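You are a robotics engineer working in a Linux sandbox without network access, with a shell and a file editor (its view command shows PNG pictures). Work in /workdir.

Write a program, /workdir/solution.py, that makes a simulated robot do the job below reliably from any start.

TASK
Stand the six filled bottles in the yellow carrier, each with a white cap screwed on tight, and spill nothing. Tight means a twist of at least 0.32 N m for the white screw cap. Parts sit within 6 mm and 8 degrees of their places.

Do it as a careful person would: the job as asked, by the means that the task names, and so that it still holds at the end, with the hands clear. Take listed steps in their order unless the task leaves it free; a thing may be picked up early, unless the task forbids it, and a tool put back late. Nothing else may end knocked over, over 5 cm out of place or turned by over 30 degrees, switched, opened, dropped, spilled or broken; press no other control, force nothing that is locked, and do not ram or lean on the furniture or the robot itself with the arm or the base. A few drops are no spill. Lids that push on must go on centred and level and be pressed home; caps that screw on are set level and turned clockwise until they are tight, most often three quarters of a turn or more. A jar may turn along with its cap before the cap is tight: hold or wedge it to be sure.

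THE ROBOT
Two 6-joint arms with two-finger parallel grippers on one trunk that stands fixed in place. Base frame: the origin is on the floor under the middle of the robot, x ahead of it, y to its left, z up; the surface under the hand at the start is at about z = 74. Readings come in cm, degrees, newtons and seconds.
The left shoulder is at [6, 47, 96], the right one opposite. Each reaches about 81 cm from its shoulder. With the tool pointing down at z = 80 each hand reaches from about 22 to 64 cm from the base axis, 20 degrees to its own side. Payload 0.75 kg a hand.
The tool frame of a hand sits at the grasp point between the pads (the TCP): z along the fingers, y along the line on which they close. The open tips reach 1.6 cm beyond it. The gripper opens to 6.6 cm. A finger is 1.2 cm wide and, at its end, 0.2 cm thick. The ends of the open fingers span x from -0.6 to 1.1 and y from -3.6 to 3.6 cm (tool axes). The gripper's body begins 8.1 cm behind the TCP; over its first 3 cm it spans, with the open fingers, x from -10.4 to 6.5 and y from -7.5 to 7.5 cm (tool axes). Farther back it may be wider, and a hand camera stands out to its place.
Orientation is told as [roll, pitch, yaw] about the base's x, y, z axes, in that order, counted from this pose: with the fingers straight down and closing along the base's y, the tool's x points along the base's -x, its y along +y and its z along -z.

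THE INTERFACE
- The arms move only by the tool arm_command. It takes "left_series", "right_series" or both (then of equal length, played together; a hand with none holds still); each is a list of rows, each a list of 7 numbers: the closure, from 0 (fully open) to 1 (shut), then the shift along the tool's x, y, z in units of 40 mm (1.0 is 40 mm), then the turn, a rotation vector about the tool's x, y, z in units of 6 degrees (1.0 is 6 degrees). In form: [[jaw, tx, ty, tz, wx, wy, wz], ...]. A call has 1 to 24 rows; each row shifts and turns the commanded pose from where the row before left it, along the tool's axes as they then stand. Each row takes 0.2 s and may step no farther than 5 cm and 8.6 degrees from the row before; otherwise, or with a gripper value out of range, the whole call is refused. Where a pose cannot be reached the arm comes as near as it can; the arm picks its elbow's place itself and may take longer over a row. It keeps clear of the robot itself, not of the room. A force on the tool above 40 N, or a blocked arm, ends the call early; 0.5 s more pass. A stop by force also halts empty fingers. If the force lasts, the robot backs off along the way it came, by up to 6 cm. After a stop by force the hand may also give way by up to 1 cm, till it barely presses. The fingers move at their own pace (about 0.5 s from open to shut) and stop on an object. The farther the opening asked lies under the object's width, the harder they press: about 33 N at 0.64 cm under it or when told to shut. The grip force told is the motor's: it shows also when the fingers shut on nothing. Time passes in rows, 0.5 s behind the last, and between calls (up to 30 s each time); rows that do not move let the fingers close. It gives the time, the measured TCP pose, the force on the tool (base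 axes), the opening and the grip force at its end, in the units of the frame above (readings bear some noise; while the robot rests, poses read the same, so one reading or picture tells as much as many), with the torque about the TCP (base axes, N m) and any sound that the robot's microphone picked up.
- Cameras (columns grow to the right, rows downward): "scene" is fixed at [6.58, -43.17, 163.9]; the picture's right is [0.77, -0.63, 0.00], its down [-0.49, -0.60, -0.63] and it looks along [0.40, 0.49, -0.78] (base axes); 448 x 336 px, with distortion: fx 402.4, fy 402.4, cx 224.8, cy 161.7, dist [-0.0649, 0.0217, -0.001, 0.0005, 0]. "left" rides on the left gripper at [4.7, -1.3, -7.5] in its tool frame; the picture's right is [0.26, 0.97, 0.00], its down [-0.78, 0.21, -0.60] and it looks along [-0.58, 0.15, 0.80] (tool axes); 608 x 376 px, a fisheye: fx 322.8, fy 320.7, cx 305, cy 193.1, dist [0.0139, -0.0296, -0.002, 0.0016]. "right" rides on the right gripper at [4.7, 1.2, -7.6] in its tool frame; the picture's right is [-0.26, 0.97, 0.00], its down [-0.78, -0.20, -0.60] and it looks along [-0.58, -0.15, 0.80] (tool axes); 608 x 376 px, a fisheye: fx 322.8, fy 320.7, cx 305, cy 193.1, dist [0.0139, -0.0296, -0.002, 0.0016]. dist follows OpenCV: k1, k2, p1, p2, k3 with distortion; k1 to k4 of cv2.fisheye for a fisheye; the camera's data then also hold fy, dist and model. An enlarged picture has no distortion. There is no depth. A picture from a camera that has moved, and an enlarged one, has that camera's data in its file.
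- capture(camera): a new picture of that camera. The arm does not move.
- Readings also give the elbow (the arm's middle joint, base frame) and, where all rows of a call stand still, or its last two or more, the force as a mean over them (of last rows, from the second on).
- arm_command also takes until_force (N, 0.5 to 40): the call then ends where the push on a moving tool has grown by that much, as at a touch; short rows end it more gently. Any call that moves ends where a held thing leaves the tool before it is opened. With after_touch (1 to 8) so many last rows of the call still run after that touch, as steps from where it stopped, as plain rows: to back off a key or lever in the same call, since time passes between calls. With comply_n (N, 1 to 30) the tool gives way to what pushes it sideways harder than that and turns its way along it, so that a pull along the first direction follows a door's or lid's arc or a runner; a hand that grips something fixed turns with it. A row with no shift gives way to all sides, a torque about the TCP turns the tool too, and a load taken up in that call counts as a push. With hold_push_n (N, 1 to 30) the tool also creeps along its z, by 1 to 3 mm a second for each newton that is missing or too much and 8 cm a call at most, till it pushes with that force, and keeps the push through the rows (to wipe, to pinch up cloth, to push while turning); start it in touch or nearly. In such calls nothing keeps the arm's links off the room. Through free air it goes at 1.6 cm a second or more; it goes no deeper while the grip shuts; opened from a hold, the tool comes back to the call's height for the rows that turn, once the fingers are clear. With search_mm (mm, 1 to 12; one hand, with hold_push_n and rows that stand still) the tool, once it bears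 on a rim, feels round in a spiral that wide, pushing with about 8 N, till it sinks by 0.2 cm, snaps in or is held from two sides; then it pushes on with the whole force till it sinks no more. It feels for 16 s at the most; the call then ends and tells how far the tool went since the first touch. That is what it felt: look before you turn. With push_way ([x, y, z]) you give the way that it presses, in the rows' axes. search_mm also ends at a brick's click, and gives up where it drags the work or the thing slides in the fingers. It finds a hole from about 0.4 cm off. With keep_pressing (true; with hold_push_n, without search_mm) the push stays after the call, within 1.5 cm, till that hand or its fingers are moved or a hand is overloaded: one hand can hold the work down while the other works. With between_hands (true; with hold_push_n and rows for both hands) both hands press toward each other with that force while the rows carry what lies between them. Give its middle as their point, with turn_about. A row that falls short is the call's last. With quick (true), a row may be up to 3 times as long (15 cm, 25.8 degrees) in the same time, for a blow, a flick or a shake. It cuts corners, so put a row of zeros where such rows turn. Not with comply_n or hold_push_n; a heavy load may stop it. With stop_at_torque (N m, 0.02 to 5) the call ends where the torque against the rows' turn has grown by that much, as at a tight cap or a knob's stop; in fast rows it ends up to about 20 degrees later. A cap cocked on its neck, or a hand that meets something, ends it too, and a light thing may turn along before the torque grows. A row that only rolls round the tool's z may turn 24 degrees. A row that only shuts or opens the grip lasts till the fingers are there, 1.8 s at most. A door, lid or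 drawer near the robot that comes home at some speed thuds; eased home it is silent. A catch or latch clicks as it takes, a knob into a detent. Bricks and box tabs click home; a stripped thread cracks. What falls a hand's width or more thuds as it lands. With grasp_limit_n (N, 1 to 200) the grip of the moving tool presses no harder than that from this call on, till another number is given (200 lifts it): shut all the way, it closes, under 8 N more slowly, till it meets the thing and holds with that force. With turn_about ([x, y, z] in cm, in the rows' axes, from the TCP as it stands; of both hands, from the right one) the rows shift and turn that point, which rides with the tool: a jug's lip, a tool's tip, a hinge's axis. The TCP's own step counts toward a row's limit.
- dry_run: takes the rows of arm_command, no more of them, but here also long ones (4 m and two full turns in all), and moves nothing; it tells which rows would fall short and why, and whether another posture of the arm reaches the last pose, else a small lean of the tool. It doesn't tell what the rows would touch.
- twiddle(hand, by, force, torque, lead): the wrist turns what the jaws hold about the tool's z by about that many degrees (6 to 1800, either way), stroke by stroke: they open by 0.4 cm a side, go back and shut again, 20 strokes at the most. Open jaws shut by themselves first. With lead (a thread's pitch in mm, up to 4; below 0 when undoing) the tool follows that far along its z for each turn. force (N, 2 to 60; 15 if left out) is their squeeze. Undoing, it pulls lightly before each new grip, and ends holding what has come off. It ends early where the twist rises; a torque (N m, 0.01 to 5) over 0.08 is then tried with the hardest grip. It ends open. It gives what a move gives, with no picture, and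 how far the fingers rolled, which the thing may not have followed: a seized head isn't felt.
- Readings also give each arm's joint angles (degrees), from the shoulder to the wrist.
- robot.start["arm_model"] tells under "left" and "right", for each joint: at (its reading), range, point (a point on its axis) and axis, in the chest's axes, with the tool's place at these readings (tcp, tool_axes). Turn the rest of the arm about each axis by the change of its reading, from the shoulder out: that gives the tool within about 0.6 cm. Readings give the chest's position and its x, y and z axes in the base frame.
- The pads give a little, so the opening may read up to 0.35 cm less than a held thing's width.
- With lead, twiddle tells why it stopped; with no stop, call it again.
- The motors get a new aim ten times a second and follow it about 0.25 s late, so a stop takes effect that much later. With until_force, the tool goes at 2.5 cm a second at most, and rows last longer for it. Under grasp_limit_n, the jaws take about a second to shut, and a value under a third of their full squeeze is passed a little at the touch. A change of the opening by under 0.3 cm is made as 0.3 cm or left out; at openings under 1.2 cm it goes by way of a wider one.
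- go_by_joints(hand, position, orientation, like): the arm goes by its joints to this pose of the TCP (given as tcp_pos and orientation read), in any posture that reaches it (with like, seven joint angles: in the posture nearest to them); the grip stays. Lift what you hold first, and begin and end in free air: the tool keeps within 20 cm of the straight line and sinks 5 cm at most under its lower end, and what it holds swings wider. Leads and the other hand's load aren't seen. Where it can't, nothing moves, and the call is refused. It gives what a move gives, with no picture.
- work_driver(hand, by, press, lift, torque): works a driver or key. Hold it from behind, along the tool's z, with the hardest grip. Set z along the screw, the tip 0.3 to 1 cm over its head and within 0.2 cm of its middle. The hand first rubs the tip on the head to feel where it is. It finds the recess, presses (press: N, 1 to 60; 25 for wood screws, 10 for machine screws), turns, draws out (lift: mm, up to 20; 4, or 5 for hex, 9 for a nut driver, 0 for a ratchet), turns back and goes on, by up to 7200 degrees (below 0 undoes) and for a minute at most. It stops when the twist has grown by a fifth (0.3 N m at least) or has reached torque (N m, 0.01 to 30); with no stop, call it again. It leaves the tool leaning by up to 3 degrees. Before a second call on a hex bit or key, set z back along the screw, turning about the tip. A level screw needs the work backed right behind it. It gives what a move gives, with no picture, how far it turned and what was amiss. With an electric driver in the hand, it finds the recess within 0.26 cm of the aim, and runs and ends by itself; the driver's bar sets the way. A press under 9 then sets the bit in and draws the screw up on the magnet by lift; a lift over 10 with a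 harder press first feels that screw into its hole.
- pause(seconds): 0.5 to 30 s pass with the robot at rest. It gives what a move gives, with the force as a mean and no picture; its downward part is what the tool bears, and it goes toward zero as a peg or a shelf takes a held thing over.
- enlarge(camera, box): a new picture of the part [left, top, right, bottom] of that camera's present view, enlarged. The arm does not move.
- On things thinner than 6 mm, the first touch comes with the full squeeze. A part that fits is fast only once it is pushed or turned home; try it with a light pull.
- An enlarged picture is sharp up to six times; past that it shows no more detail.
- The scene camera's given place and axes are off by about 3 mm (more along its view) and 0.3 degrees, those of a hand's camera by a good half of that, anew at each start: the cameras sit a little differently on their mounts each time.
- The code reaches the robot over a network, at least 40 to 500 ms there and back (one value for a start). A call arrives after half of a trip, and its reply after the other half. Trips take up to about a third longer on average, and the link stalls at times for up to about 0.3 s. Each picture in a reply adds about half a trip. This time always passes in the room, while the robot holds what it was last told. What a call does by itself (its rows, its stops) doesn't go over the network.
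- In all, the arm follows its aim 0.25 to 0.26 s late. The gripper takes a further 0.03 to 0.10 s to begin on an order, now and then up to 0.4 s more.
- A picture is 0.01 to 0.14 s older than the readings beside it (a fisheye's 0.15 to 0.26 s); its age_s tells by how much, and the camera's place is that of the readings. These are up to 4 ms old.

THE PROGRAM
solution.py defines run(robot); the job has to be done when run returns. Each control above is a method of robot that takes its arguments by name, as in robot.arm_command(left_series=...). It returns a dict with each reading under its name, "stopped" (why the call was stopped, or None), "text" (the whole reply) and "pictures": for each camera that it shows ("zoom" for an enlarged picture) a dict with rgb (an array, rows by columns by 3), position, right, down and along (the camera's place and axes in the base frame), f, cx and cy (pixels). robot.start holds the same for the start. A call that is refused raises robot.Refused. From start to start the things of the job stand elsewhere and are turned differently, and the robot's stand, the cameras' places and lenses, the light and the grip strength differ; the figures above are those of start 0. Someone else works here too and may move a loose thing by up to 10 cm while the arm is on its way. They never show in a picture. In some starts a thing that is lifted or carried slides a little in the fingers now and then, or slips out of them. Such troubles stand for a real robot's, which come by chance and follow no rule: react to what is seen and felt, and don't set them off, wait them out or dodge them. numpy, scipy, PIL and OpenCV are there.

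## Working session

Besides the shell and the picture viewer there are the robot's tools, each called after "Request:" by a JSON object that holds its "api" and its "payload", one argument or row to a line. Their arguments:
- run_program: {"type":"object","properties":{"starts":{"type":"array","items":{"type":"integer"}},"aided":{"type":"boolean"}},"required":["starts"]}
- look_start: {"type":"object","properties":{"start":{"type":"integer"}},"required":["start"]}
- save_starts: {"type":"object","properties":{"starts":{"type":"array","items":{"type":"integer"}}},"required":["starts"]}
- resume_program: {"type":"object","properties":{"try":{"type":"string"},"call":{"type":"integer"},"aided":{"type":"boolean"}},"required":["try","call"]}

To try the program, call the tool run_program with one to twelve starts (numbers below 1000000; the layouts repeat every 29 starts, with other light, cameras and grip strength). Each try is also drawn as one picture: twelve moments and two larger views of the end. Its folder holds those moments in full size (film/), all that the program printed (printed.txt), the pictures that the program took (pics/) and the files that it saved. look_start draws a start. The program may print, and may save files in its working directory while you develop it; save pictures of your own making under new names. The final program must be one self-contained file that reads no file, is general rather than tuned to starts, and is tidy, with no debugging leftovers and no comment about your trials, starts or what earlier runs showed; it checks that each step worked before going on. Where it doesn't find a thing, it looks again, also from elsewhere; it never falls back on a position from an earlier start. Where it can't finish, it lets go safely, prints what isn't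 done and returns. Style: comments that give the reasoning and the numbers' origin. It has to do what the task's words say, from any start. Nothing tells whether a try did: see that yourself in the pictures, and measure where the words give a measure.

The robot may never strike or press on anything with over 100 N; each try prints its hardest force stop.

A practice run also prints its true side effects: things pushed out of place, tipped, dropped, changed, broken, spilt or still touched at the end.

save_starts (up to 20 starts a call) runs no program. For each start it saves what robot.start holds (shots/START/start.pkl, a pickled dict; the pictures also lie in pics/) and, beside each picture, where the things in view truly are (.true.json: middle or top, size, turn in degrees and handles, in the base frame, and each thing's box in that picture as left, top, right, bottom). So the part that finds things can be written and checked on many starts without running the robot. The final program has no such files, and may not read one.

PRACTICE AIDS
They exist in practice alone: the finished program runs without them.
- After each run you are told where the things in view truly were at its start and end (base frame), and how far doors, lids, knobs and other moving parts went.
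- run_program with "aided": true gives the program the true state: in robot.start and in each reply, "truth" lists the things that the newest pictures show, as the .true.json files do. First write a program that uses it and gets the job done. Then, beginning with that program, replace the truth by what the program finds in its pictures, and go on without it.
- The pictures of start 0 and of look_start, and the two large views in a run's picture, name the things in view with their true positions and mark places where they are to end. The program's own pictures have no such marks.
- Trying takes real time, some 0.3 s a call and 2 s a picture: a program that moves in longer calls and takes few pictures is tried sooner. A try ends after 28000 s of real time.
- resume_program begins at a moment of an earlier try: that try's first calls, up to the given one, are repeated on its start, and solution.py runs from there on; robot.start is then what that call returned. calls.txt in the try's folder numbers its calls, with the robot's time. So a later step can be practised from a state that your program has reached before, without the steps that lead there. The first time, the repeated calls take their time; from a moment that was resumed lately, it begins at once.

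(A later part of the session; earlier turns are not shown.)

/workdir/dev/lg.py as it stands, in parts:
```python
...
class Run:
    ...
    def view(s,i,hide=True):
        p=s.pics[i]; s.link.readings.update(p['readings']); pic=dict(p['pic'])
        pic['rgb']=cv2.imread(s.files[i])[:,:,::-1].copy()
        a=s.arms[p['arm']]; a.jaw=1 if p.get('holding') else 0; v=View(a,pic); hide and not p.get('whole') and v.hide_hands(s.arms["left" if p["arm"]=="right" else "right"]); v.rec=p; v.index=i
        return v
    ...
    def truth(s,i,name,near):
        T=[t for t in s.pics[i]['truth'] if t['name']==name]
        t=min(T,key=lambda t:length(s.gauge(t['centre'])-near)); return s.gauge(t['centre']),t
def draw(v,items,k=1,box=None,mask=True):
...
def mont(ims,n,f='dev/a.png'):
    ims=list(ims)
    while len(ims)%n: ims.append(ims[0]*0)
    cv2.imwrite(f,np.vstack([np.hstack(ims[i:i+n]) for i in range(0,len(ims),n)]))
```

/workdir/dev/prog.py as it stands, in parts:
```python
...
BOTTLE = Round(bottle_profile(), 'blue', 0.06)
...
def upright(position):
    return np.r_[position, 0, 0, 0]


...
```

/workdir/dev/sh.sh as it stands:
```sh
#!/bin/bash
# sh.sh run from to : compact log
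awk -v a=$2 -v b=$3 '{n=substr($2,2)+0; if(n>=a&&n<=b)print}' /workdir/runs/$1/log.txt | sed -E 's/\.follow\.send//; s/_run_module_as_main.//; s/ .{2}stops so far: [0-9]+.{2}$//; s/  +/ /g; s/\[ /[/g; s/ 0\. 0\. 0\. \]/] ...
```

```bash
cd /workdir; for s in 1 3 10 13 42 22; do echo == $s; grep RES runs/015_start$s/log.txt | cut -c14-120; done
```

```text
== 1
RES 52 -10 52.2 [ 1.1 71.6 46.3] moved -5.49 -5.53 -2.52 Fr 3.3 Fz -3.3
RES 52 10 52.7 [19.4 36.2 83.9] moved -3.09 -3.13 -0.53 Fr 4.0 Fz -2.6
RES 55 -10 55.2 [ 6.1 70.2 43.2] moved -5.64 -5.68 -2.53 Fr 3.2 Fz -2.5
RES 55 10 55.8 [27.5 27.3 85.1] moved -4.6 -4.62 -1.46 Fr 7.5 Fz -0.6
RES 58 -10 58.1 [10.7 71.6 36.9] moved -5.72 -5.78 -2.25 Fr 4.7 Fz -3.3
RES 58 10 58.5 [27.8 35.5 76. ] moved -3.21 -3.42 -0.38 Fr 5.0 Fz -2.8
RES 60 -10 60.1 [14.2 75.1 30.2] moved -6.01 -6.07 -2.97 Fr 5.4 Fz -3.8
RES 60 10 60.6 [29.5 41.7 68.7] moved -0.73 -0.82 -0.71 Fr 16.5 Fz -0.8
RES 62 -10 62.2 [18.9 74.5 26.6] moved -5.68 -5.73 -2.42 Fr 5.5 Fz -3.6
RES 62 10 62.4 [32.3 42.4 64.7] moved -0.22 -0.24 -0.34 Fr 8.4 Fz -5.4
RES 64 -10 64.0 [23.  69.8 27.4] moved -5.6 -5.65 -2.69 Fr 3.5 Fz -4.4
RES 64 10 64.3 [38.6 34.  67. ] moved 0.11 0.08 -0.05 Fr 19.5 Fz -0.6
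RES 66 -10 the right arm was stopped: stopped in row 9 (right hand): the arm was blocked; the commanded pos
RES 66 10 the right arm does not reach [ 55.2  -3.  111. ]
RES 68 -10 68.7 [35.5 55.  32. ] moved 0.04 0.06 1.63 Fr -3.5 Fz 0.1
RES 68 10 the right arm does not reach [ 56.7  -1.7 110. ]
== 3
RES 52 -10 52.0 [ 0.4 72.  51.2] moved -6.03 -6.06 -2.29 Fr 1.6 Fz -5.3
RES 52 10 52.7 [18.3 37.7 87.9] moved -3.59 -3.73 -0.48 Fr 3.8 Fz -3.4
RES 55 -10 55.5 [ 6.3 70.6 47.8] moved -6.12 -6.16 -2.39 Fr 4.1 Fz -4.2
RES 55 10 55.5 [24.9 30.7 88.3] moved -3.57 -3.75 -0.59 Fr 4.7 Fz -2.5
RES 58 -10 58.4 [11.  72.2 41.5] moved -5.99 -6.03 -2.67 Fr 4.9 Fz -3.1
RES 58 10 58.6 [27.8 35.3 81.1] moved -3.61 -3.75 -1.47 Fr 2.4 Fz -4.5
RES 60 -10 60.1 [14.2 74.8 36. ] moved -5.7 -5.76 -2.8 Fr 4.5 Fz -3.7
RES 60 10 60.6 [28.5 42.6 72.9] moved -2.9 -2.85 -0.49 Fr 1.3 Fz -5.9
RES 62 -10 62.3 [18.8 73.8 32.2] moved -6.14 -6.19 -3.12 Fr 4.5 Fz -4.7
RES 62 10 62.5 [32.3 42.  69.9] moved -1.11 -1.14 -1.07 Fr 11.6 Fz -3.8
RES 64 -10 64.1 [23.  69.6 32.4] moved -6.16 -6.22 -3.15 Fr 3.9 Fz -5.0
RES 64 10 64.6 [39.1 32.4 72.6] moved -0.04 -0.2 -0.1 Fr 11.6 Fz -5.1
RES 66 -10 the left arm was stopped: stopped in row 14 (left hand): the arm was blocked; the commanded pose
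RES 66 10 the left arm does not reach [ 51.8  -0.5 111. ]
RES 68 -10 68.1 [32.4 55.8 36.5] moved -0.19 -0.2 -0.27 Fr 13.3 Fz -6.5
RES 68 10 the left arm does not reach [ 53.2  -2.  110. ]
== 10
RES 52 -10 52.2 [ 3.7 65.4 56.5] moved -5.43 -5.47 -1.94 Fr 2.9 Fz -4.9
RES 52 10 the right arm does not reach [ 46.8 -14.8 125. ]
RES 55 -10 55.6 [ 9.5 62.7 54. ] moved -3.47 -3.53 -0.63 Fr 3.7 Fz -3.6
RES 55 10 the right arm does not reach [ 49.2 -13.  123. ]
RES 58 -10 57.9 [12.4 65.8 47.5] moved -3.48 -3.48 -0.77 Fr 3.1 Fz -4.1
RES 58 10 the right arm does not reach [ 51.6 -11.1 119. ]
RES 60 -10 60.1 [16.1 67.6 42.1] moved -3.67 -3.74 -0.63 Fr 4.7 Fz -4.0
RES 60 10 60.2 [36.6 23.4 84.9] moved -0.57 -0.6 3.09 Fr 3.4 Fz -3.8
RES 62 -10 the right arm was stopped: stopped in row 14 (right hand): the arm was blocked; the commanded po
RES 62 10 62.4 [40.3 26.  80.5] moved 0.25 0.22 0.09 Fr 18.6 Fz -2.6
RES 64 -10 the right arm was stopped: stopped in row 5 (right hand): the arm was blocked; the commanded pos
RES 64 10 the right arm does not reach [ 56.3  -7.4 111. ]
RES 66 -10 67.3 [34.8 54.4 41.3] moved -0.14 -0.14 1.57 Fr 0.6 Fz -1.2
RES 66 10 the right arm does not reach [ 57.8  -6.2 111. ]
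RES 68 -10 68.0 [38.  48.5 45.5] moved 0.02 -0.12 -0.3 Fr 18.0 Fz -2.3
RES 68 10 the right arm does not reach [ 59.4  -4.9 110. ]
== 13
RES 52 -10 52.2 [ 0.2 72.5 47.3] moved -5.84 -5.89 -2.23 Fr 3.8 Fz -3.0
RES 52 10 52.7 [18.2 37.8 84.4] moved -3.98 -4.0 -1.67 Fr 5.7 Fz -0.1
RES 55 -10 55.5 [ 6.3 69.8 45.4] moved -6.1 -6.14 -2.38 Fr 2.4 Fz -3.2
RES 55 10 55.7 [26.  28.3 86.1] moved -4.69 -4.71 -1.73 Fr 3.7 Fz -3.6
RES 58 -10 58.4 [10.7 72.6 38.1] moved -5.61 -5.67 -2.67 Fr 4.5 Fz -3.7
RES 58 10 58.6 [26.9 37.  76.9] moved -3.11 -3.1 -1.37 Fr 0.3 Fz -7.6
RES 60 -10 60.3 [14.2 74.5 32.7] moved -5.44 -5.49 -2.5 Fr 4.2 Fz -4.4
RES 60 10 60.5 [27.6 44.9 68.5] moved -3.39 -3.4 -0.9 Fr 7.2 Fz -2.4
RES 62 -10 62.2 [18.3 74.2 29.1] moved -6.02 -6.07 -2.56 Fr 5.0 Fz -4.8
RES 62 10 62.4 [31.2 43.5 65.9] moved -0.3 -0.49 -0.48 Fr 16.7 Fz -2.7
RES 64 -10 64.3 [22.6 68.9 29.5] moved -5.32 -5.37 -2.68 Fr 4.0 Fz -5.5
RES 64 10 64.2 [37. 36. 68.] moved -0.01 -0.03 -0.07 Fr 19.5 Fz -1.1
RES 66 -10 the left arm was stopped: stopped in row 9 (left hand): the arm was blocked; the commanded pose 
RES 66 10 the left arm does not reach [ 51.6  -0.7 111. ]
RES 68 -10 68.6 [34.2 55.4 33.5] moved -0.09 -0.03 1.71 Fr 0.4 Fz -4.7
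RES 68 10 the left arm does not reach [ 52.9  -2.2 110. ]
== 42
RES 52 -10 52.1 [ 0.2 72.4 47.4] moved -5.5 -5.55 -2.08 Fr 3.4 Fz -2.5
RES 52 10 52.7 [19.7 34.6 86.8] moved -4.84 -4.89 -2.39 Fr 5.7 Fz -0.6
RES 55 -10 55.6 [ 6.3 69.7 45. ] moved -5.61 -5.62 -2.41 Fr 4.0 Fz -2.6
RES 55 10 55.7 [25.6 29.8 85.7] moved -4.74 -4.74 -3.18 Fr 5.9 Fz -0.4
RES 58 -10 58.5 [11.2 70.7 39.7] moved -5.97 -6.03 -2.73 Fr 4.2 Fz -2.9
RES 58 10 58.5 [28.1 34.1 79.2] moved -4.35 -4.57 -1.24 Fr 4.4 Fz -2.6
RES 60 -10 60.2 [14.  74.5 32.8] moved -5.92 -5.96 -2.7 Fr 5.1 Fz -3.8
RES 60 10 60.4 [28.2 43.2 69.8] moved -2.95 -3.04 0.48 Fr 2.2 Fz -6.1
RES 62 -10 62.2 [18.  74.6 27.9] moved -5.52 -5.59 -2.74 Fr 4.5 Fz -4.3
RES 62 10 62.3 [31.1 44.5 65.5] moved -0.53 -0.56 -0.57 Fr 12.4 Fz -4.2
RES 64 -10 64.1 [22.8 69.8 29.1] moved -5.9 -5.96 -2.62 Fr 4.5 Fz -5.3
RES 64 10 64.3 [38.2 33.1 69.7] moved -0.16 0.17 3.37 Fr -2.3 Fz -6.3
RES 66 -10 66.1 [29.2 63.4 33. ] moved -0.34 -0.36 1.96 Fr -1.6 Fz -0.5
RES 66 10 the left arm does not reach [ 51.6  -0.7 111. ]
RES 68 -10 68.2 [34.8 57.3 33.9] moved -0.57 -0.68 -0.82 Fr 14.9 Fz -3.4
RES 68 10 the left arm does not reach [ 53.   -2.1 110. ]
== 22
RES 52 -10 52.3 [ 1.6 70.8 50. ] moved -5.39 -5.44 -2.07 Fr 2.7 Fz -5.4
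RES 52 10 52.6 [19.9 35.3 87.8] moved -3.58 -3.75 -0.4 Fr 3.4 Fz -3.8
RES 55 -10 55.1 [ 6.3 69.8 47.3] moved -5.64 -5.67 -2.4 Fr 3.4 Fz -2.5
RES 55 10 55.7 [27.8 26.2 89.2] moved -4.25 -4.37 -1.38 Fr 2.5 Fz -4.5
RES 58 -10 58.2 [11.3 71.7 40.4] moved -5.92 -5.97 -2.61 Fr 4.6 Fz -3.6
RES 58 10 58.7 [29.3 33.4 80.4] moved -3.6 -3.62 -0.44 Fr 7.9 Fz -1.7
RES 60 -10 60.0 [14.5 74.8 34.3] moved -5.45 -5.5 -2.63 Fr 3.0 Fz -5.4
RES 60 10 60.6 [29.7 41.1 72.2] moved -3.65 -3.67 -1.21 Fr 3.5 Fz -5.0
RES 62 -10 62.3 [19.4 73.5 30.8] moved -5.39 -5.43 -2.55 Fr 4.9 Fz -4.5
RES 62 10 62.3 [32.6 42.1 68.6] moved -0.69 -0.82 -0.15 Fr 13.9 Fz -1.7
RES 64 -10 64.1 [23.3 69.7 30.7] moved -5.59 -5.65 -3.11 Fr 3.7 Fz -5.3
RES 64 10 64.6 [39.9 31.8 71.4] moved -0.22 -0.09 -0.42 Fr 15.7 Fz -2.5
RES 66 -10 the left arm was stopped: stopped in row 11 (left hand): the arm was blocked; the commanded pose
RES 66 10 the left arm does not reach [ 51.4  -0.9 111. ]
RES 68 -10 68.4 [34.3 55.2 35.4] moved 0.11 0.1 2.22 Fr -1.6 Fz -5.5
RES 68 10 the left arm does not reach [ 52.8  -2.4 110. ]
```

```bash
cd /workdir; for s in 3 7 10; do echo == $s; grep -B3 "TROUBLE.*not where" runs/013_start$s/log.txt | grep -E "LOOK|CHECK|FIT" | sed -E 's/_run_module_as_main.//; s/  +/ /g'| cut -c1-220; done; grep -h "FIT.*carry" runs/013_start*/log.txt | sed -E 's/_run_module_as_main.//; s/  +/ /g; s/ 0\. 0\. 0\. \]/]/g' | grep -v aim_at | cut -c1-170
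```

```text
== 3
 389.0 #209 LOOK 35 cap_bottle.take_cap.approach right
 389.0 #209 CHECK [0.85 1. 0.8 0.89 0.31] [0.74 0.78 0.74 0.33 0.74]
 431.5 #237 LOOK 42 cap_bottle.take_cap.approach right
 431.5 #237 CHECK [1. 0.85 0.9 0.81 0.85 0.37] [0.78 0.74 0.37 0.78 0.22 0.74]
 474.1 #265 LOOK 49 cap_bottle.take_cap.approach right
 474.1 #265 CHECK [0.85 1. 0.9 0.85 0.37] [0.74 0.78 0.37 0.78 0.74]
 516.0 #293 LOOK 56 cap_bottle.take_cap.approach right
 516.0 #293 CHECK [0.85 1. 0.82 0.83 0.9 0.34] [0.74 0.78 0.78 0.22 0.37 0.74]
== 7
 319.2 #163 LOOK 27 stow.carry.approach left
 319.2 #163 CHECK [0.59 0.75 0.89 0.86] [0.44 0.44 0.67 0.26]
 319.2 #163 FIT stow.carry CAPPED_BOTTLE [42.27 18.96 98.4 0. 0. 0. ] moved [-0.01 -0.42 0. 0. 0. 0. ] sup [0.04] bottle [40.99 18.5 86.7 ] top 98.4 tilt 0 yaw 81.0
 771.3 #376 LOOK 75 cap_bottle.hold.approach right
 771.3 #376 CHECK [0.92 0.37 1. ] [0.41 0.52 0.56]
== 10
 342.1 #165 LOOK 29 stow.carry.approach left
 342.1 #165 CHECK [0.93 0.84 0.93 0.93] [0.52 0.67 0.7 0.56]
 342.1 #165 FIT stow.carry CAPPED_BOTTLE [45.92 16.16 98.4 0. 0. 0. ] moved [-0.21 0.08 0. 0. 0. 0. ] sup [0.14] bottle [46.26 16.17 86.7 ] top 98.4 tilt 0 yaw -5.0
 397.9 #199 LOOK 38 stow.carry.approach left
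 397.9 #199 CHECK [0.92 0.89 0.93 0.93] [0.52 0.67 0.56 0.7 ]
 397.9 #199 FIT stow.carry CAPPED_BOTTLE [45.96 16.16 98.4 0. 0. 0. ] moved [-0.19 0.01 0. 0. 0. 0. ] sup [0.12] bottle [46.26 16.17 86.7 ] top 98.4 tilt 0 yaw -5.0
 176.0 #81 FIT carry BOTTLE [49.24 15.6 98.4] moved [ 0.2 -0.38 0.] sup [0.51] bottle [49.12 15.99 86.7 ] top 98.4 tilt 0 yaw -90.0
 303.8 #166 FIT stow.carry CAPPED_BOTTLE [45.4 15.1 98.4] moved [ 0.05 -0.43 0.] sup [0.38] bottle [45.32 15.19 86.7 ] top 98.4 tilt 0 yaw -99.0
 194.1 #80 FIT carry BOTTLE [48.28 16.84 98.4] moved [-0.1 0.12 0.] sup [0.42] bottle [48.46 16.69 86.7 ] top 98.4 tilt 0 yaw -4.0
 342.1 #165 FIT stow.carry CAPPED_BOTTLE [45.92 16.16 98.4] moved [-0.21 0.08 0.] sup [0.14] bottle [46.26 16.17 86.7 ] top 98.4 tilt 0 yaw -5.0
 397.9 #199 FIT stow.carry CAPPED_BOTTLE [45.96 16.16 98.4] moved [-0.19 0.01 0.] sup [0.12] bottle [46.26 16.17 86.7 ] top 98.4 tilt 0 yaw -5.0
 453.4 #233 FIT stow.carry CAPPED_BOTTLE [45.8 16.18 98.4] moved [-0.35 0.04 0.] sup [0.22] bottle [46.26 16.17 86.7 ] top 98.4 tilt 0 yaw -5.0
 177.7 #77 FIT carry BOTTLE [33.57 1.12 98.4] moved [0.05 0.05 0.] sup [0.49] bottle [33.53 1.09 86.7 ] top 98.4 tilt 0 yaw -154.0
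 312.7 #162 FIT stow.carry CAPPED_BOTTLE [33.81 -5.54 98.4] moved [0.29 0.54 0.] sup [0.35] bottle [33.59 -5.42 86.7 ] top 98.4 tilt 0 yaw -167.0
 179.1 #77 FIT carry BOTTLE [42.77 21.74 98.4] moved [ 0.18 -0.28 0.] sup [0.33] bottle [42.58 22. 86.7 ] top 98.4 tilt 0 yaw 95.0
 319.2 #163 FIT stow.carry CAPPED_BOTTLE [42.27 18.96 98.4] moved [-0.01 -0.42 0.] sup [0.04] bottle [40.99 18.5 86.7 ] top 98.4 tilt 0 yaw 81.0
 497.9 #243 FIT stow.carry CAPPED_BOTTLE [41.21 18.49 98.4] moved [ 0.22 -0. 0.] sup [0.54] bottle [40.99 18.5 86.7 ] top 98.4 tilt 0 yaw 81.0
 709.5 #340 FIT carry BOTTLE [49.49 13.3 98.4] moved [ 0.2 -0. 0.] sup [0.65] bottle [49.29 13.31 86.7 ] top 98.4 tilt 0 yaw -90.0
```

```bash
cd /workdir; cat > /tmp/a.py <<'EOF'
import sys; sys.path.insert(0,'dev')
from lg import *
ims=[]
for s,i in ((3,35),(7,75)):
    R=Run(f'013_start{s}'); v=R.view(i)
    ims.append(draw(v,[(BOTTLE,upright(b),(0,255,255)) for b in v.rec['world']['bottles']]))
for s,i in ((10,29),(1,28),(3,27),(10,21)):
    R=Run(f'013_start{s}'); v=R.view(i); f=v.rec['fits'][0]
    t=R.truth(i,'filled bottle',f[2][:3]-11.7*Z)[0]+11.7*Z
    ims.append(draw(v,[(BOTTLE,upright(t),(0,255,255)),(globals()[f[0]],f[2])]))
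mont(ims,2)
EOF
python /tmp/a.py; dev/sh.sh 013_start7 122 158 200 | grep -v CHECK
```

```text
 251.0 #122 line l 4 p [42.19 19.64 101.73] z [-0.01 0.01 -1. ] q [38.2 19.2 72.6 -3.1 87.3 148. ] F [-1.1 0.8 0. ] Tz 0.0 0.01 gap 3.0 33.0
 252.1 #123 line l 2 p [42.42 19.47 100.9 ] z [0.01 -0. -1. ] q [38.3 19.1 74.3 -3.2 84.7 147.7] F [2.9 -2.5 0.3] Tz 0.0 0.07 gap 3.0 33.3
 252.9 #124 line l 1 p [42.35 19.55 100.86] z [0. -0. -1.] q [38.1 19. 74.5 -2.9 84.7 147.6] F [2. -1.6 -0.1] Tz -0.03 0.03 gap 3.0 32.9
 254.2 #125 line l 3 p [42.32 19.59 100.27] z [0. -0.01 -1. ] q [38.1 19. 75.7 -2.9 83.5 148. ] F [0.5 -0.5 1.2] Tz -0.02 0.04 gap 3.0 33.1
 256.5 #126 set_cap.rest.send l 8 {'hold_push_n': 5} p [42.29 19.53 99.49] z [0. -0. -1.] q [38.2 19.2 76.9 -3. 82.1 147.9] F [-1.6 0.7 1.5] Tz 0.04 -0.01 gap 3.0 33.2
 256.5 #127 TRUTH set bottle [42.38 19.4 86.7 ] top 98.4 tilt 0 yaw 92.0 | ew cap [42.38 19.4 98.3 ] top 99.0 tilt 0 yaw 84.0
 256.5 #127 >> screw
 261.7 #128 screw.roll.send l 21 {'hold_push_n': 5, 'stop_at_torque': 0.15} p [42.32 19.21 99.27] z [0.01 -0.01 -1. ] q [38.5 19.3 77.2 -3.1 81.3 -91.6] F [-0.6 -0.8 7.5] Tz 0.07 -0.09 gap 3.0 33.3
 265.0 #129 screw.roll.send l 13 {'hold_push_n': 5, 'stop_at_torque': 0.15} p [42.28 19.33 99.19] z [0. -0.01 -1. ] q [38.3 19.3 77.2 -2.8 81.5 -165.1] F [-0.7 0.3 1.8] Tz 0.05 -0.15 gap 3.0 33.1
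 266.1 #130 open.rest.send l 1 p [42.33 19.4 99.14] z [0.01 -0. -1. ] q [38.4 19.4 77.2 -3.2 81.5 -165.1] F [0. 0.2 0.1] Tz -0.02 -0.05 gap 4.59 0.0
 269.0 #131 wind_back.roll.send l 11 p [42.27 19.57 98.93] z [-0. 0.01 -1. ] q [38.3 19.7 77.2 -3.2 82. 74.2] F [0.2 0.6 0.6] Tz -0.03 -0.02 gap 4.59 0.1
 269.9 #132 line l 1 p [42.29 19.43 99.14] z [-0.01 -0. -1. ] q [38.3 19.7 76.8 -2.9 82.2 74.6] F [-1.5 2.1 -0.4] Tz 0.0 -0.05 gap 4.59 0.1
 271.1 #133 shut.rest.send l 2 {'grasp_limit_n': 200} p [42.3 19.37 99.23] z [-0.01 -0. -1. ] q [38.3 19.8 76.5 -2.9 82.4 74.7] F [-2.3 1.8 -0.4] Tz -0.02 -0.03 gap 3.03 33.1
 273.2 #134 screw.roll.send l 24 {'hold_push_n': 5, 'stop_at_torque': 0.15} p [42.41 19.29 99.18] z [0. -0.01 -1. ] q [38.4 19.7 76.8 -3. 81.7 44.7] F [-2.1 1.1 -0.1] Tz -0.33 0.24 gap 3.03 32.7 ['sto
 274.5 #135 cap_bottle.screw.send l 3 p [42.41 19.29 99.19] z [0.01 -0. -1. ] q [38.4 19.6 76.8 -3.1 81.7 44.1] F [0. -0.2 -0.9] Tz 0.06 -0.08 gap 3.03 33.0
 275.8 #136 cap_bottle.screw.send l 3 p [42.42 19.28 99.18] z [0. -0.01 -1. ] q [38.4 19.7 76.7 -3. 81.7 43.1] F [-0.8 -0.6 1.6] Tz 0.31 -0.29 gap 3.03 33.1
 277.0 #137 cap_bottle.screw.send l 3 p [42.46 19.24 99.18] z [0.01 -0.01 -1. ] q [38.4 19.6 76.8 -3. 81.5 40.4] F [-0.2 -1.3 3.6] Tz 0.35 -0.31 gap 3.03 33.2
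 278.8 #138 cap_bottle.screw.send l 3 p [42.38 19.22 99.18] z [0. -0.01 -1. ] q [38.4 19.6 76.8 -2.8 81.6 36.6] F [0.1 -1. 1.9] Tz 0.28 -0.23 gap 3.03 33.1
 280.1 #139 cap_bottle.screw.send l 3 p [42.4 19.21 99.18] z [0.01 -0.01 -1. ] q [38.4 19.6 76.9 -2.9 81.5 34.5] F [0.5 -1. 2.5] Tz 0.42 -0.31 gap 3.03 33.4
 281.4 #140 cap_bottle.screw.send l 3 p [42.41 19.21 99.18] z [0. -0.01 -1. ] q [38.4 19.7 76.8 -2.9 81.6 31.8] F [-0.9 -1. -0.4] Tz 0.44 -0.34 gap 3.03 33.0
 282.7 #141 cap_bottle.screw.send l 3 p [42.42 19.23 99.18] z [0.01 -0.01 -1. ] q [38.4 19.6 76.9 -3. 81.5 28.5] F [-1.2 -0.6 -0.2] Tz 0.35 -0.34 gap 3.0 33.2
 284.0 #142 cap_bottle.screw.send l 3 p [42.42 19.24 99.19] z [0. -0.01 -1. ] q [38.3 19.7 76.7 -2.8 81.7 25.5] F [0.7 -0.8 0. ] Tz 0.42 -0.39 gap 3.0 33.1
 285.3 #143 cap_bottle.screw.send l 3 p [42.45 19.21 99.19] z [0. -0.01 -1. ] q [38.3 19.7 76.6 -2.8 81.7 23.3] F [-0.7 -1.2 0.5] Tz 0.5 -0.39 gap 3.0 33.2
 286.6 #144 cap_bottle.screw.send l 3 p [42.42 19.17 99.18] z [0. -0.01 -1. ] q [38.4 19.7 76.7 -2.8 81.6 19.3] F [0.2 -1.7 3. ] Tz 0.4 -0.29 gap 3.0 33.0
 287.9 #145 cap_bottle.screw.send l 3 p [42.35 19.13 99.2 ] z [0.01 -0.01 -1. ] q [38.6 19.6 76.8 -3. 81.6 16.7] F [-2.2 -0.7 -0.9] Tz 0.38 -0.33 gap 3.0 33.2
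 289.2 #146 cap_bottle.screw.send l 3 p [42.33 19.12 99.21] z [0. -0.01 -1. ] q [38.5 19.6 76.8 -2.8 81.6 13.7] F [-2.1 0.7 0.6] Tz 0.44 -0.4 gap 3.0 33.4
 290.4 #147 cap_bottle.screw.send l 3 p [42.31 19.02 99.21] z [0.01 -0.01 -1. ] q [38.6 19.6 76.7 -2.8 81.5 11.2] F [-0.2 -1.6 0.9] Tz 0.5 -0.45 gap 3.0 32.5
 292.4 #148 cap_bottle.screw.send l 3 p [42.27 18.93 99.22] z [0.01 -0.01 -1. ] q [38.8 19.7 76.6 -2.9 81.6 6.9] F [-1.3 -1.3 1.7] Tz 0.26 -0.27 gap 3.0 32.9
 293.6 #149 cap_bottle.screw.send l 3 p [42.25 18.91 99.24] z [0.01 -0.01 -1. ] q [38.8 19.7 76.6 -2.8 81.6 4. ] F [-1.6 -0.9 0.2] Tz 0.26 -0.36 gap 3.0 33.1
 295.4 #150 cap_bottle.screw.send l 3 p [42.22 18.86 99.24] z [0.01 -0.01 -1. ] q [38.9 19.7 76.6 -2.9 81.5 1.1] F [-0.3 -2. 2.2] Tz 0.31 -0.24 gap 3.0 33.2
 295.4 #151 TRUTH screwed bottle [41.79 18.9 86.8 ] top 98.6 tilt 2 yaw 70.0 | ew cap [42.19 19. 98.1 ] top 98.9 tilt 2 yaw 70.0
 296.8 #152 open.rest.send l 1 p [42.49 19.23 99.23] z [0.01 -0.01 -1. ] q [38.3 19.7 76.6 -2.9 81.6 -1.1] F [0.1 -0.5 1. ] Tz 0.03 -0.02 gap 4.59 0.0
 298.5 #153 line l 5 p [42.3 19.37 105.37] z [0.01 -0.01 -1. ] q [38.3 18.8 66.3 -3. 92.6 -1.4] F [-3.5 1.3 -1.5] Tz 0.03 0.04 gap 4.59 0.1
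 301.2 #154 glide l 10 p [29.96 40.14 122.6 ] z [0.31 -0.13 -0.94] q [14.8 -25.7 84.7 -0. 100.2 15. ] F [1.5 -0.3 1.8] Tz 0.01 0.05 gap 4.59 0.1
 302.3 #155 open.rest.send r 1 p [42.38 19.3 88.68] z [0.75 0.64 -0.17] q [67.6 65.8 44.9 -106.1 28.6 117.6] F [0.3 0.1 -0.1] Tz -0.05 -0.02 gap 6.59 0.1
 304.0 #156 line r 5 p [37.96 15.31 88.37] z [0.75 0.63 -0.19] q [70.4 53.7 69.9 -119.3 35.7 135. ] F [1.4 4.5 -1.6] Tz 0.01 -0.03 gap 6.59 0.0
 309.4 #157 glide r 24 p [48.47 -31.75 122.09] z [0.8 -0.34 -0.5 ] q [39. -1.7 80.2 -51.5 72.2 67.8] F [1.8 0.8 0.8] Tz 0.07 -0.01 gap 6.59 0.1
 312.7 #158 glide r 13 p [29.32 -41.33 122.38] z [0.35 0.07 -0.93] q [14.4 -27.9 86.4 0.5 99.6 15.1] F [1.3 0.3 1.6] Tz -0.02 -0.02 gap 6.59 0.1
 312.7 #158 >> stow
 312.7 #158 >> carry [42.3 19.4 98.4] [48. 3.1 98.9]
```

View /workdir/dev/a.png

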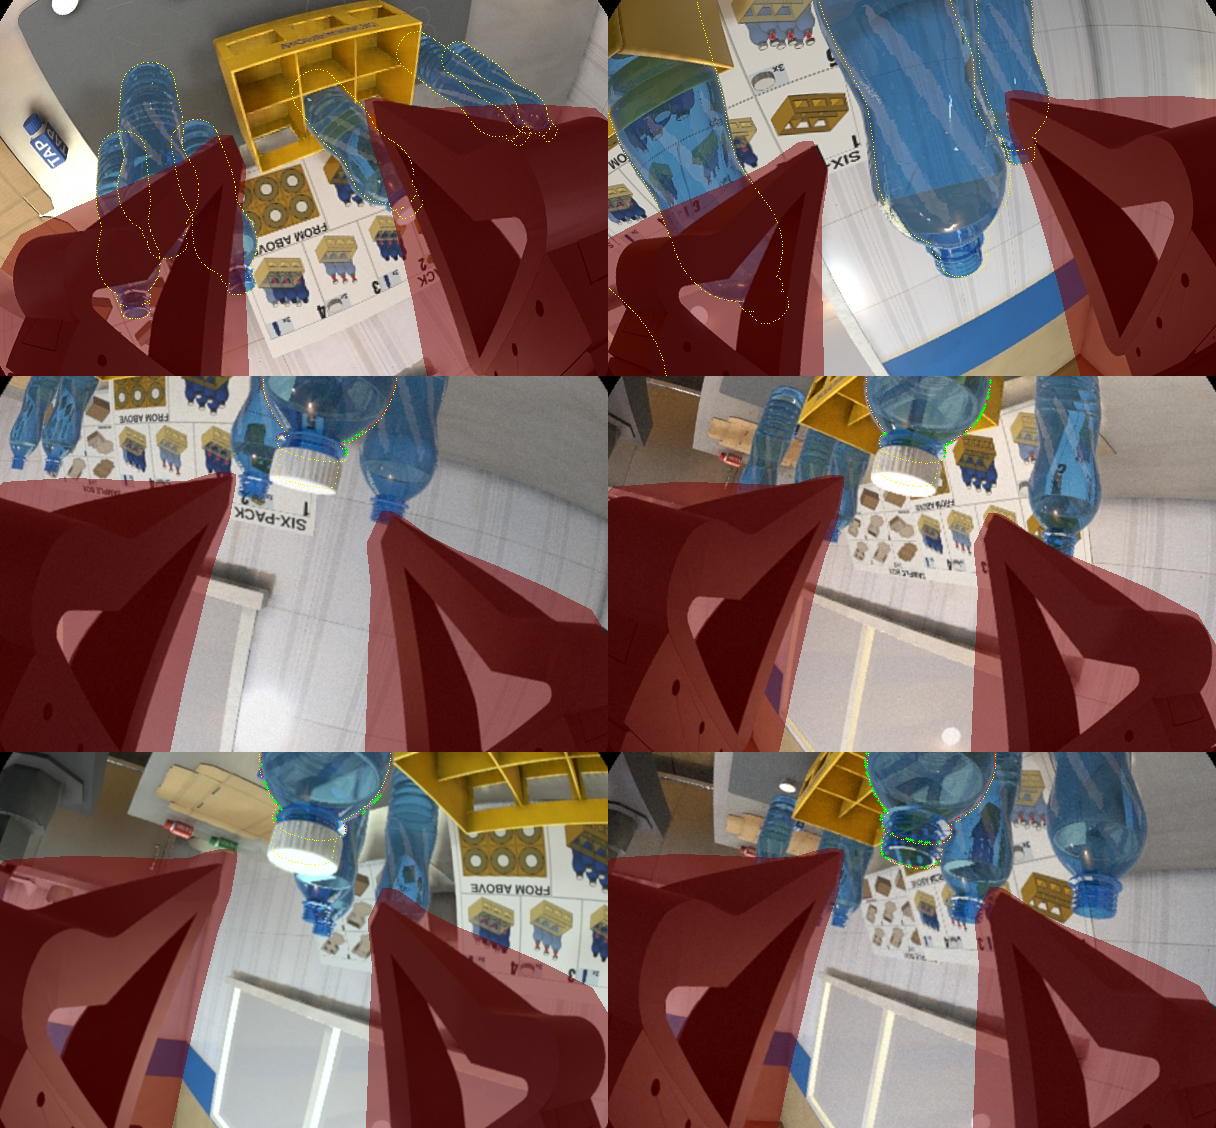

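```bash
cd /workdir; ls dev dev/src; wc -l dev/src/*; cat dev/src/a_head.py dev/src/b_arm.py
```

```text
dev:
a.png
b.png
build.sh
cal0.py
cal_1.pkl
cal_10.pkl
cal_13.pkl
cal_2.pkl
cal_22.pkl
cal_3.pkl
cal_4.pkl
cal_7.pkl
cal_8.pkl
cals.py
core0.py
core1.py
d1.py
e0.py
e1.py
e2.py
e3.py
e4.py
e5.py
e6.py
gen1.py
k0.py
lg.py
lib0.py
m0.png
m1.png
m2.png
mk.sh
mont.py
p1.py
p2.py
p3.py
prof.npy
prog.py
sh.sh
src
t1.py
t2.py
t3.py
t4.py
t5.py
t6.py
t7.py
t8.py
true0.pkl
true15.pkl
true18.pkl
true19.pkl
x1.py
x2.py
x3.py
x4.py
x5.py
x6.py
x7.py
x8.py
z_dev.py

dev/src:
a_head.py
b_arm.py
c_vision.py
d_find.py
e_plan.py
f_job.py
   96 dev/src/a_head.py
  240 dev/src/b_arm.py
  310 dev/src/c_vision.py
   95 dev/src/d_find.py
  279 dev/src/e_plan.py
  459 dev/src/f_job.py
 1479 total
"""Cap six filled bottles and stand them in the yellow carrier.

A cap can only be screwed on with the tool upright, and an upright tool does not reach as far as
the carrier. So each bottle is carried by its neck to a free spot in front of the carrier. There
one hand holds its waist while the other screws a cap on, and then it is lifted into a cell.

The joint readings are off by several degrees, so both arms are first calibrated on pictures of
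the carrier. Every step is planned from what the cameras show and is checked afterwards; after a
step that went wrong the table is surveyed anew and the job goes on from what is found.

Units: cm, degrees, newtons, in the base frame unless a comment says otherwise.
"""
from collections import namedtuple
from itertools import permutations, product

import cv2
import numpy as np
from scipy.interpolate import PchipInterpolator
from scipy.ndimage import map_coordinates
from scipy.sparse.csgraph import dijkstra
from scipy.spatial.transform import Rotation

X, Y, Z = np.eye(3)

# The things, as measured. Heights on a bottle count from its foot.
TABLE = 74.0
BOARD_SIZE = np.array([31.0, 62.0, 1.0])
BOARD_TOP = TABLE + BOARD_SIZE[2]
CARRIER_SIZE = np.array([14.9, 22.2, 9.2])
CELL_PITCH = 7.3
CELL_FLOOR = 0.5
BOTTLE_HEIGHT = 23.4
BOTTLE_RADIUS = 3.25
WAIST_HEIGHT = 13.8
CAP_RADIUS = 1.53
CAP_HEIGHT = 1.35
CAP_RISE = 0.35         # of a tight cap's top over the mouth


class Trouble(Exception):
    """A step did not work out, or cannot be done as things stand."""


# ---------------------------------------------------------------------------------- geometry

def turn(axis, degrees):
    """Rotation matrices about the x, y or z axis (0, 1, 2)."""
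    angle = np.radians(degrees)
    i, j = (axis + 1) % 3, (axis + 2) % 3
    matrix = np.zeros(np.shape(angle) + (3, 3))
    matrix[..., axis, axis] = 1
    matrix[..., i, i] = matrix[..., j, j] = np.cos(angle)
    matrix[..., j, i] = np.sin(angle)
    matrix[..., i, j] = -np.sin(angle)
    return matrix


def rotation(vector):
    return Rotation.from_rotvec(vector, degrees=True).as_matrix()


def rotation_vector(matrix):
    return Rotation.from_matrix(matrix).as_rotvec(degrees=True)


def inverse(matrix):
    return np.swapaxes(matrix, -1, -2)


def length(vectors):
    return np.linalg.norm(vectors, axis=-1)


def unit(vectors):
    return vectors / np.maximum(length(vectors), 1e-9)[..., None]


def bearing(vector):
    return np.degrees(np.arctan2(vector[..., 1], vector[..., 0]))


def between(start, end, steps):
    """Evenly spaced values from one step after start up to end."""
    start, end = np.asarray(start, float), np.asarray(end, float)
    return start + np.multiply.outer(np.arange(1, steps + 1) / steps, end - start)


def grid(*ranges):
    return np.stack(np.meshgrid(*ranges, indexing='ij'), -1).reshape(-1, len(ranges))


def tool_axes(azimuth, dip=90.0):
    """The tool pointing along azimuth and dip below the level, its fingers closing level."""
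    return turn(2, azimuth) @ turn(1, 90.0 + np.asarray(dip))


# -------------------------------------------------------------------------------------- arms

# Links and joint ranges as in robot.start["arm_model"], without its third joint, which is fixed.
SHOULDER = np.array([6.0, 47.0, 0.0])
UPPER_ARM = np.array([5.955, 0.0, 30.0])
FOREARM = 30.0
HAND = 19.97
JOINT_LOW = np.array([-175.0, -104, 2, -175, -105, -175])
JOINT_HIGH = np.array([175.0, 70, 178, 175, 126, 175])
FULL_GAP = 6.6
# Raised and off to the arm's own side, where it is out of the other arm's way.
PARKED = np.array([15.0, -25, 85, 0, 100, 15])

# A joint rests short of its command by its friction, on the side it came from, and sags under
# the arm's weight (degrees, from commands against readings).
FRICTION = np.array([0.14, 0.66, 0.28, 0.12, 0.13, 0.12])
SAG = np.array([0.0, 0.9, 0.3, 0.0, 0.0, 0.0])

# What the calibration may correct: six joint zeros, the shoulder's place, the camera's place and
# its turn. The spreads follow the errors that the robot's description admits to.
CALIBRATION_SPREAD = np.array([2.0, 1.5, 1.5, 4, 3, 3] + [0.7] * 3 + [0.18] * 3 + [0.2] * 3)


def camera_pose(picture):
    left, _, right = np.linalg.svd(np.array([picture[k] for k in ('right', 'down', 'along')], float).T)
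    return np.array(picture['position'], float), left @ right


def usable(joints):
    """Inside the joint ranges, and neither stretched out nor with the wrist near straight."""
    low = np.maximum(JOINT_LOW + 4, [-180, -180, 24, -180, 16, -180])
    return ((joints > low) & (joints < JOINT_HIGH - 4)).all(-1)


class Link:
    """The robot's controls, and the newest of its readings."""

    def __init__(self, robot):
        self.robot, self.readings = robot, dict(robot.start)

    def call(self, control, **arguments):
        try:
            reply = getattr(self.robot, control)(**arguments)
        except self.robot.Refused as refusal:
            raise Trouble(f'{control} was refused: {refusal}') from None
        self.readings.update(reply)
        return reply


class Arm:
    """Kinematics and motion of one arm. Joints are always given as the motors read them."""

    def __init__(self, link, name):
        self.link, self.name = link, name
        self.sign = 1 if name == 'right' else -1
        self.shoulder = np.array(link.readings['chest position']) + SHOULDER * [1, -self.sign, 1]
        self.calibration = np.zeros(15)
        self.jaw = 0.0
        self.came_from = np.zeros(6)
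        position, axes = self.told_pose()
        eye, eye_axes = camera_pose(link.readings['pictures'][name])
        self.eye, self.eye_axes = axes.T @ (eye - position), axes.T @ eye_axes

    def chain(self, joints, true=True):
        """TCP, tool axes, elbow and wrist: where they truly are, or where the robot believes."""
        q = joints + true * self.calibration[:6]
        axes = turn(2, self.sign * q[..., 0]) @ turn(1, q[..., 1])
        elbow = self.shoulder + true * self.calibration[6:9] + axes @ UPPER_ARM
        axes = axes @ turn(1, q[..., 2])
        wrist = elbow + FOREARM * axes[..., 2]
        axes = axes @ turn(2, self.sign * q[..., 3]) @ turn(1, q[..., 4]) @ turn(2, self.sign * q[..., 5])
        return wrist + HAND * axes[..., 2], axes, elbow, wrist

    def solve(self, position, axes, true=True):
        """The joints for a tool pose, elbow up and wrist bent forward; NaN if out of reach."""
        wrist = position - HAND * axes[..., 2] - self.shoulder - true * self.calibration[6:9]
        upper, crank = length(UPPER_ARM), np.arctan2(UPPER_ARM[0], UPPER_ARM[2])
        with np.errstate(invalid='ignore'):
            bend = np.arccos((length(wrist) ** 2 - upper ** 2 - FOREARM ** 2) / (2 * upper * FOREARM))
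        q2 = np.degrees(np.arctan2(length(wrist[..., :2]), wrist[..., 2]) - crank
                        - np.arctan2(FOREARM * np.sin(bend), upper + FOREARM * np.cos(bend)))
        q3 = np.degrees(bend + crank)
        rest = inverse(turn(2, bearing(wrist)) @ turn(1, q2 + q3)) @ axes
        q5 = np.degrees(np.arccos(np.clip(rest[..., 2, 2], -1, 1)))
        q4, q6 = bearing(rest[..., 2]), bearing(rest[..., 2, :] * [-1, 1, 1])
        joints = np.stack([self.sign * bearing(wrist), q2, q3, self.sign * q4, q5, self.sign * q6], -1)
        return joints - true * self.calibration[:6]

    def camera(self, joints):
        position, axes = self.chain(joints)[:2]
        return (position + axes @ (self.eye + self.calibration[9:12]),
                axes @ rotation(self.calibration[12:]) @ self.eye_axes)

    def aimed_at(self, eye, target, roll=0.0):
        """The joints that put the camera at eye with target in the gap between the open fingers."""
        along = unit(np.asarray(target, float) - eye)
        right = unit(np.cross(Z, along))
        # That gap lies 11 degrees above the middle of the picture; a held cap fills it up to 17.
        axes = np.stack([right, np.cross(along, right), along], -1) @ turn(2, roll)
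        axes = axes @ turn(0, -25.0 if self.holding else -11.0) @ self.eye_axes.T
        return self.solve(eye - axes @ self.eye, axes)

    def reading(self, what):
        return np.array(self.link.readings[f'{self.name}_{what}'], float)

    def told_pose(self):
        axes = Rotation.from_euler('xyz', self.reading('orientation'), degrees=True).as_matrix()
        return self.reading('tcp_pos'), axes @ np.diag([-1.0, 1, -1])

    @property
    def joints(self):
        """The pose is told more finely than the joints are, so they are worked out from it."""
        coarse = np.delete(self.reading('joint angles'), 2)
        fine = self.solve(*self.told_pose(), true=False)
        return fine if np.abs(fine - coarse).max() < 0.5 else coarse

    @property
    def gap(self):
        return float(self.reading('finger_gap'))

    @property
    def holding(self):
        return self.jaw == 1 and self.gap > 2

    def pose(self):
        return self.chain(self.joints)[:2]

    def send(self, rows, **options):
        """Play rows (without the jaw) and tell why they were stopped, if they were."""
        for first in range(0, len(rows), 24):
            series = [[self.jaw] + [float(v) for v in row] for row in rows[first:first + 24]]
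            stopped = self.link.call('arm_command', **{self.name + '_series': series}, **options)['stopped']
            if stopped:
                return stopped
        return None

    def follow(self, path, **options):
        """Go through these joints, one row each, starting from where the arm has really got to.

        Rows are relative, so whatever lag the arm has now is carried along and so made up for.
        A joint that turns back must first cross its friction band, which is added here.
        """
        goal = self.joints
        commands = [goal + self.came_from * FRICTION - SAG]
        for joints in path:
            moves = np.abs(joints - goal) > 0.04
            self.came_from = np.where(moves, np.sign(joints - goal), self.came_from)
            goal = np.where(moves, joints, goal)
            commands.append(goal + self.came_from * FRICTION - SAG)
        position, axes = self.chain(np.array(commands), true=False)[:2]
        shifts = np.einsum('nji,nj->ni', axes[:-1], np.diff(position, axis=0))
        turns = rotation_vector(inverse(axes[:-1]) @ axes[1:])
        rows = []
        for shift, spin in zip(shifts, turns):
            parts = int(max(length(shift) / 4.8, length(spin) / 8.4)) + 1   # a row's limits
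            rows += [np.r_[shift / 4, spin / 6] / parts] * parts
        stopped = self.send(rows, **options)
        if stopped:
            raise Trouble(f'the {self.name} arm was stopped: {stopped}')

    def glide(self, *stations, step=4.0):
        """Go from station to station by the joints, at most step cm or twice as many degrees a row."""
        path, start = [], self.joints
        for joints in stations:
            position, axes = self.chain(np.vstack([start, between(start, joints, 12)]))[:2]
            turns = length(rotation_vector(inverse(axes[:-1]) @ axes[1:]))
            far = max(12 * length(np.diff(position, axis=0)).max(), 6 * turns.max(), np.abs(joints - start).max() / 3)
            if far > 0.1:
                path += [*between(start, joints, int(far / step) + 1), joints]   # a rest keeps the corner
            start = joints
        if path:
            self.follow(path)

    def straight(self, position, axes, step):
        """The joints along a straight line from here to a tool pose, step cm apart."""
        here, here_axes = self.pose()
        spin = rotation_vector(here_axes.T @ axes)
        steps = int(max(length(position - here), length(spin) / 3) / step) + 1
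        path = self.solve(between(here, position, steps), here_axes @ rotation(between(0 * spin, spin, steps)))
        if not ((path > JOINT_LOW) & (path < JOINT_HIGH)).all():
            raise Trouble(f'the {self.name} arm does not reach {np.round(position, 1)}')
        return path

    def line(self, position, axes, step=1.5, **options):
        self.follow(self.straight(position, axes, step), **options)

    def settle(self, position, axes, across=0.15, upward=0.2, point=(0, 0, 0)):
        """Correct the pose until point (tool frame) is that near to where it belongs."""
        for _ in range(6):
            here, here_axes = self.pose()
            error = here - position + (here_axes - axes) @ point
            tilt = length(rotation_vector(here_axes @ axes.T))
            if length(error[:2]) < across and abs(error[2]) < upward and tilt < 0.9:
                return
            self.line(position, axes)

    def rest(self, rows=1, **options):
        self.send(np.zeros((rows, 6)), **options)

    def open(self, gap=FULL_GAP):
        self.jaw = 1 - gap / FULL_GAP
        self.rest()

    def shut(self, force):
        self.jaw = 1.0
        self.rest(2, grasp_limit_n=force)


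def box_points(low, high, spacing=1.8):
    """Points on the faces of a box."""
    points = grid(*[np.linspace(a, b, int((b - a) / spacing) + 2) for a, b in zip(low, high)])
    return points[(np.isclose(points, low) | np.isclose(points, high)).any(1)]


# The hand in the tool frame, from the robot's description and from pictures of it.
# A finger's sections: z, its extent in x, and how thick it is.
FINGER_SECTIONS = np.array([(1.6, -0.4, 0.85, 0.25), (0.8, -0.6, 1.0, 0.5), (0, -0.8, 1.1, 0.8),
                            (-1, -1.3, 1.4, 1.3), (-2, -1.8, 1.8, 1.8), (-3.2, -2.3, 2.3, 2.2),
                            (-4.5, -2.8, 2.8, 2.5), (-6, -2.8, 2.8, 2.5), (-7.5, -2.8, 2.8, 2.5)])
HAND_BODY = np.vstack([box_points((-3.2, -7.5, -10.3), (3.2, 7.5, -8.1), 2.3),      # rail
                       box_points((-11.2, -2.3, -14.3), (-3.3, 2.3, -10.0), 2.4),   # motor
                       box_points((4.5, -2.6, -9.5), (6.7, 2.6, -7.3), 2.3)])       # camera
LINK_RADIUS = 4.5


def finger_points(gap, side):
    return np.array([[(x, side * (gap / 2 + y), z) for x in (low, (low + high) / 2, high) for y in (0, thick)]
                     for z, low, high, thick in FINGER_SECTIONS])



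def body(arm, joints, gap):
    """Hand and forearm as balls: their middles and radii. The fingers' points come first."""
    position, axes, elbow, wrist = arm.chain(joints)
    hand = np.vstack([finger_points(gap, -1).reshape(-1, 3), finger_points(gap, 1).reshape(-1, 3), HAND_BODY])
    links = np.concatenate([between(position - 11 * axes[..., 2], wrist, 3), between(wrist, elbow, 7)])
    return (np.concatenate([position[..., None, :] + hand @ inverse(axes), np.moveaxis(links, 0, -2)], -2),
            np.r_[np.zeros(len(hand)), np.full(len(links), LINK_RADIUS)])
```

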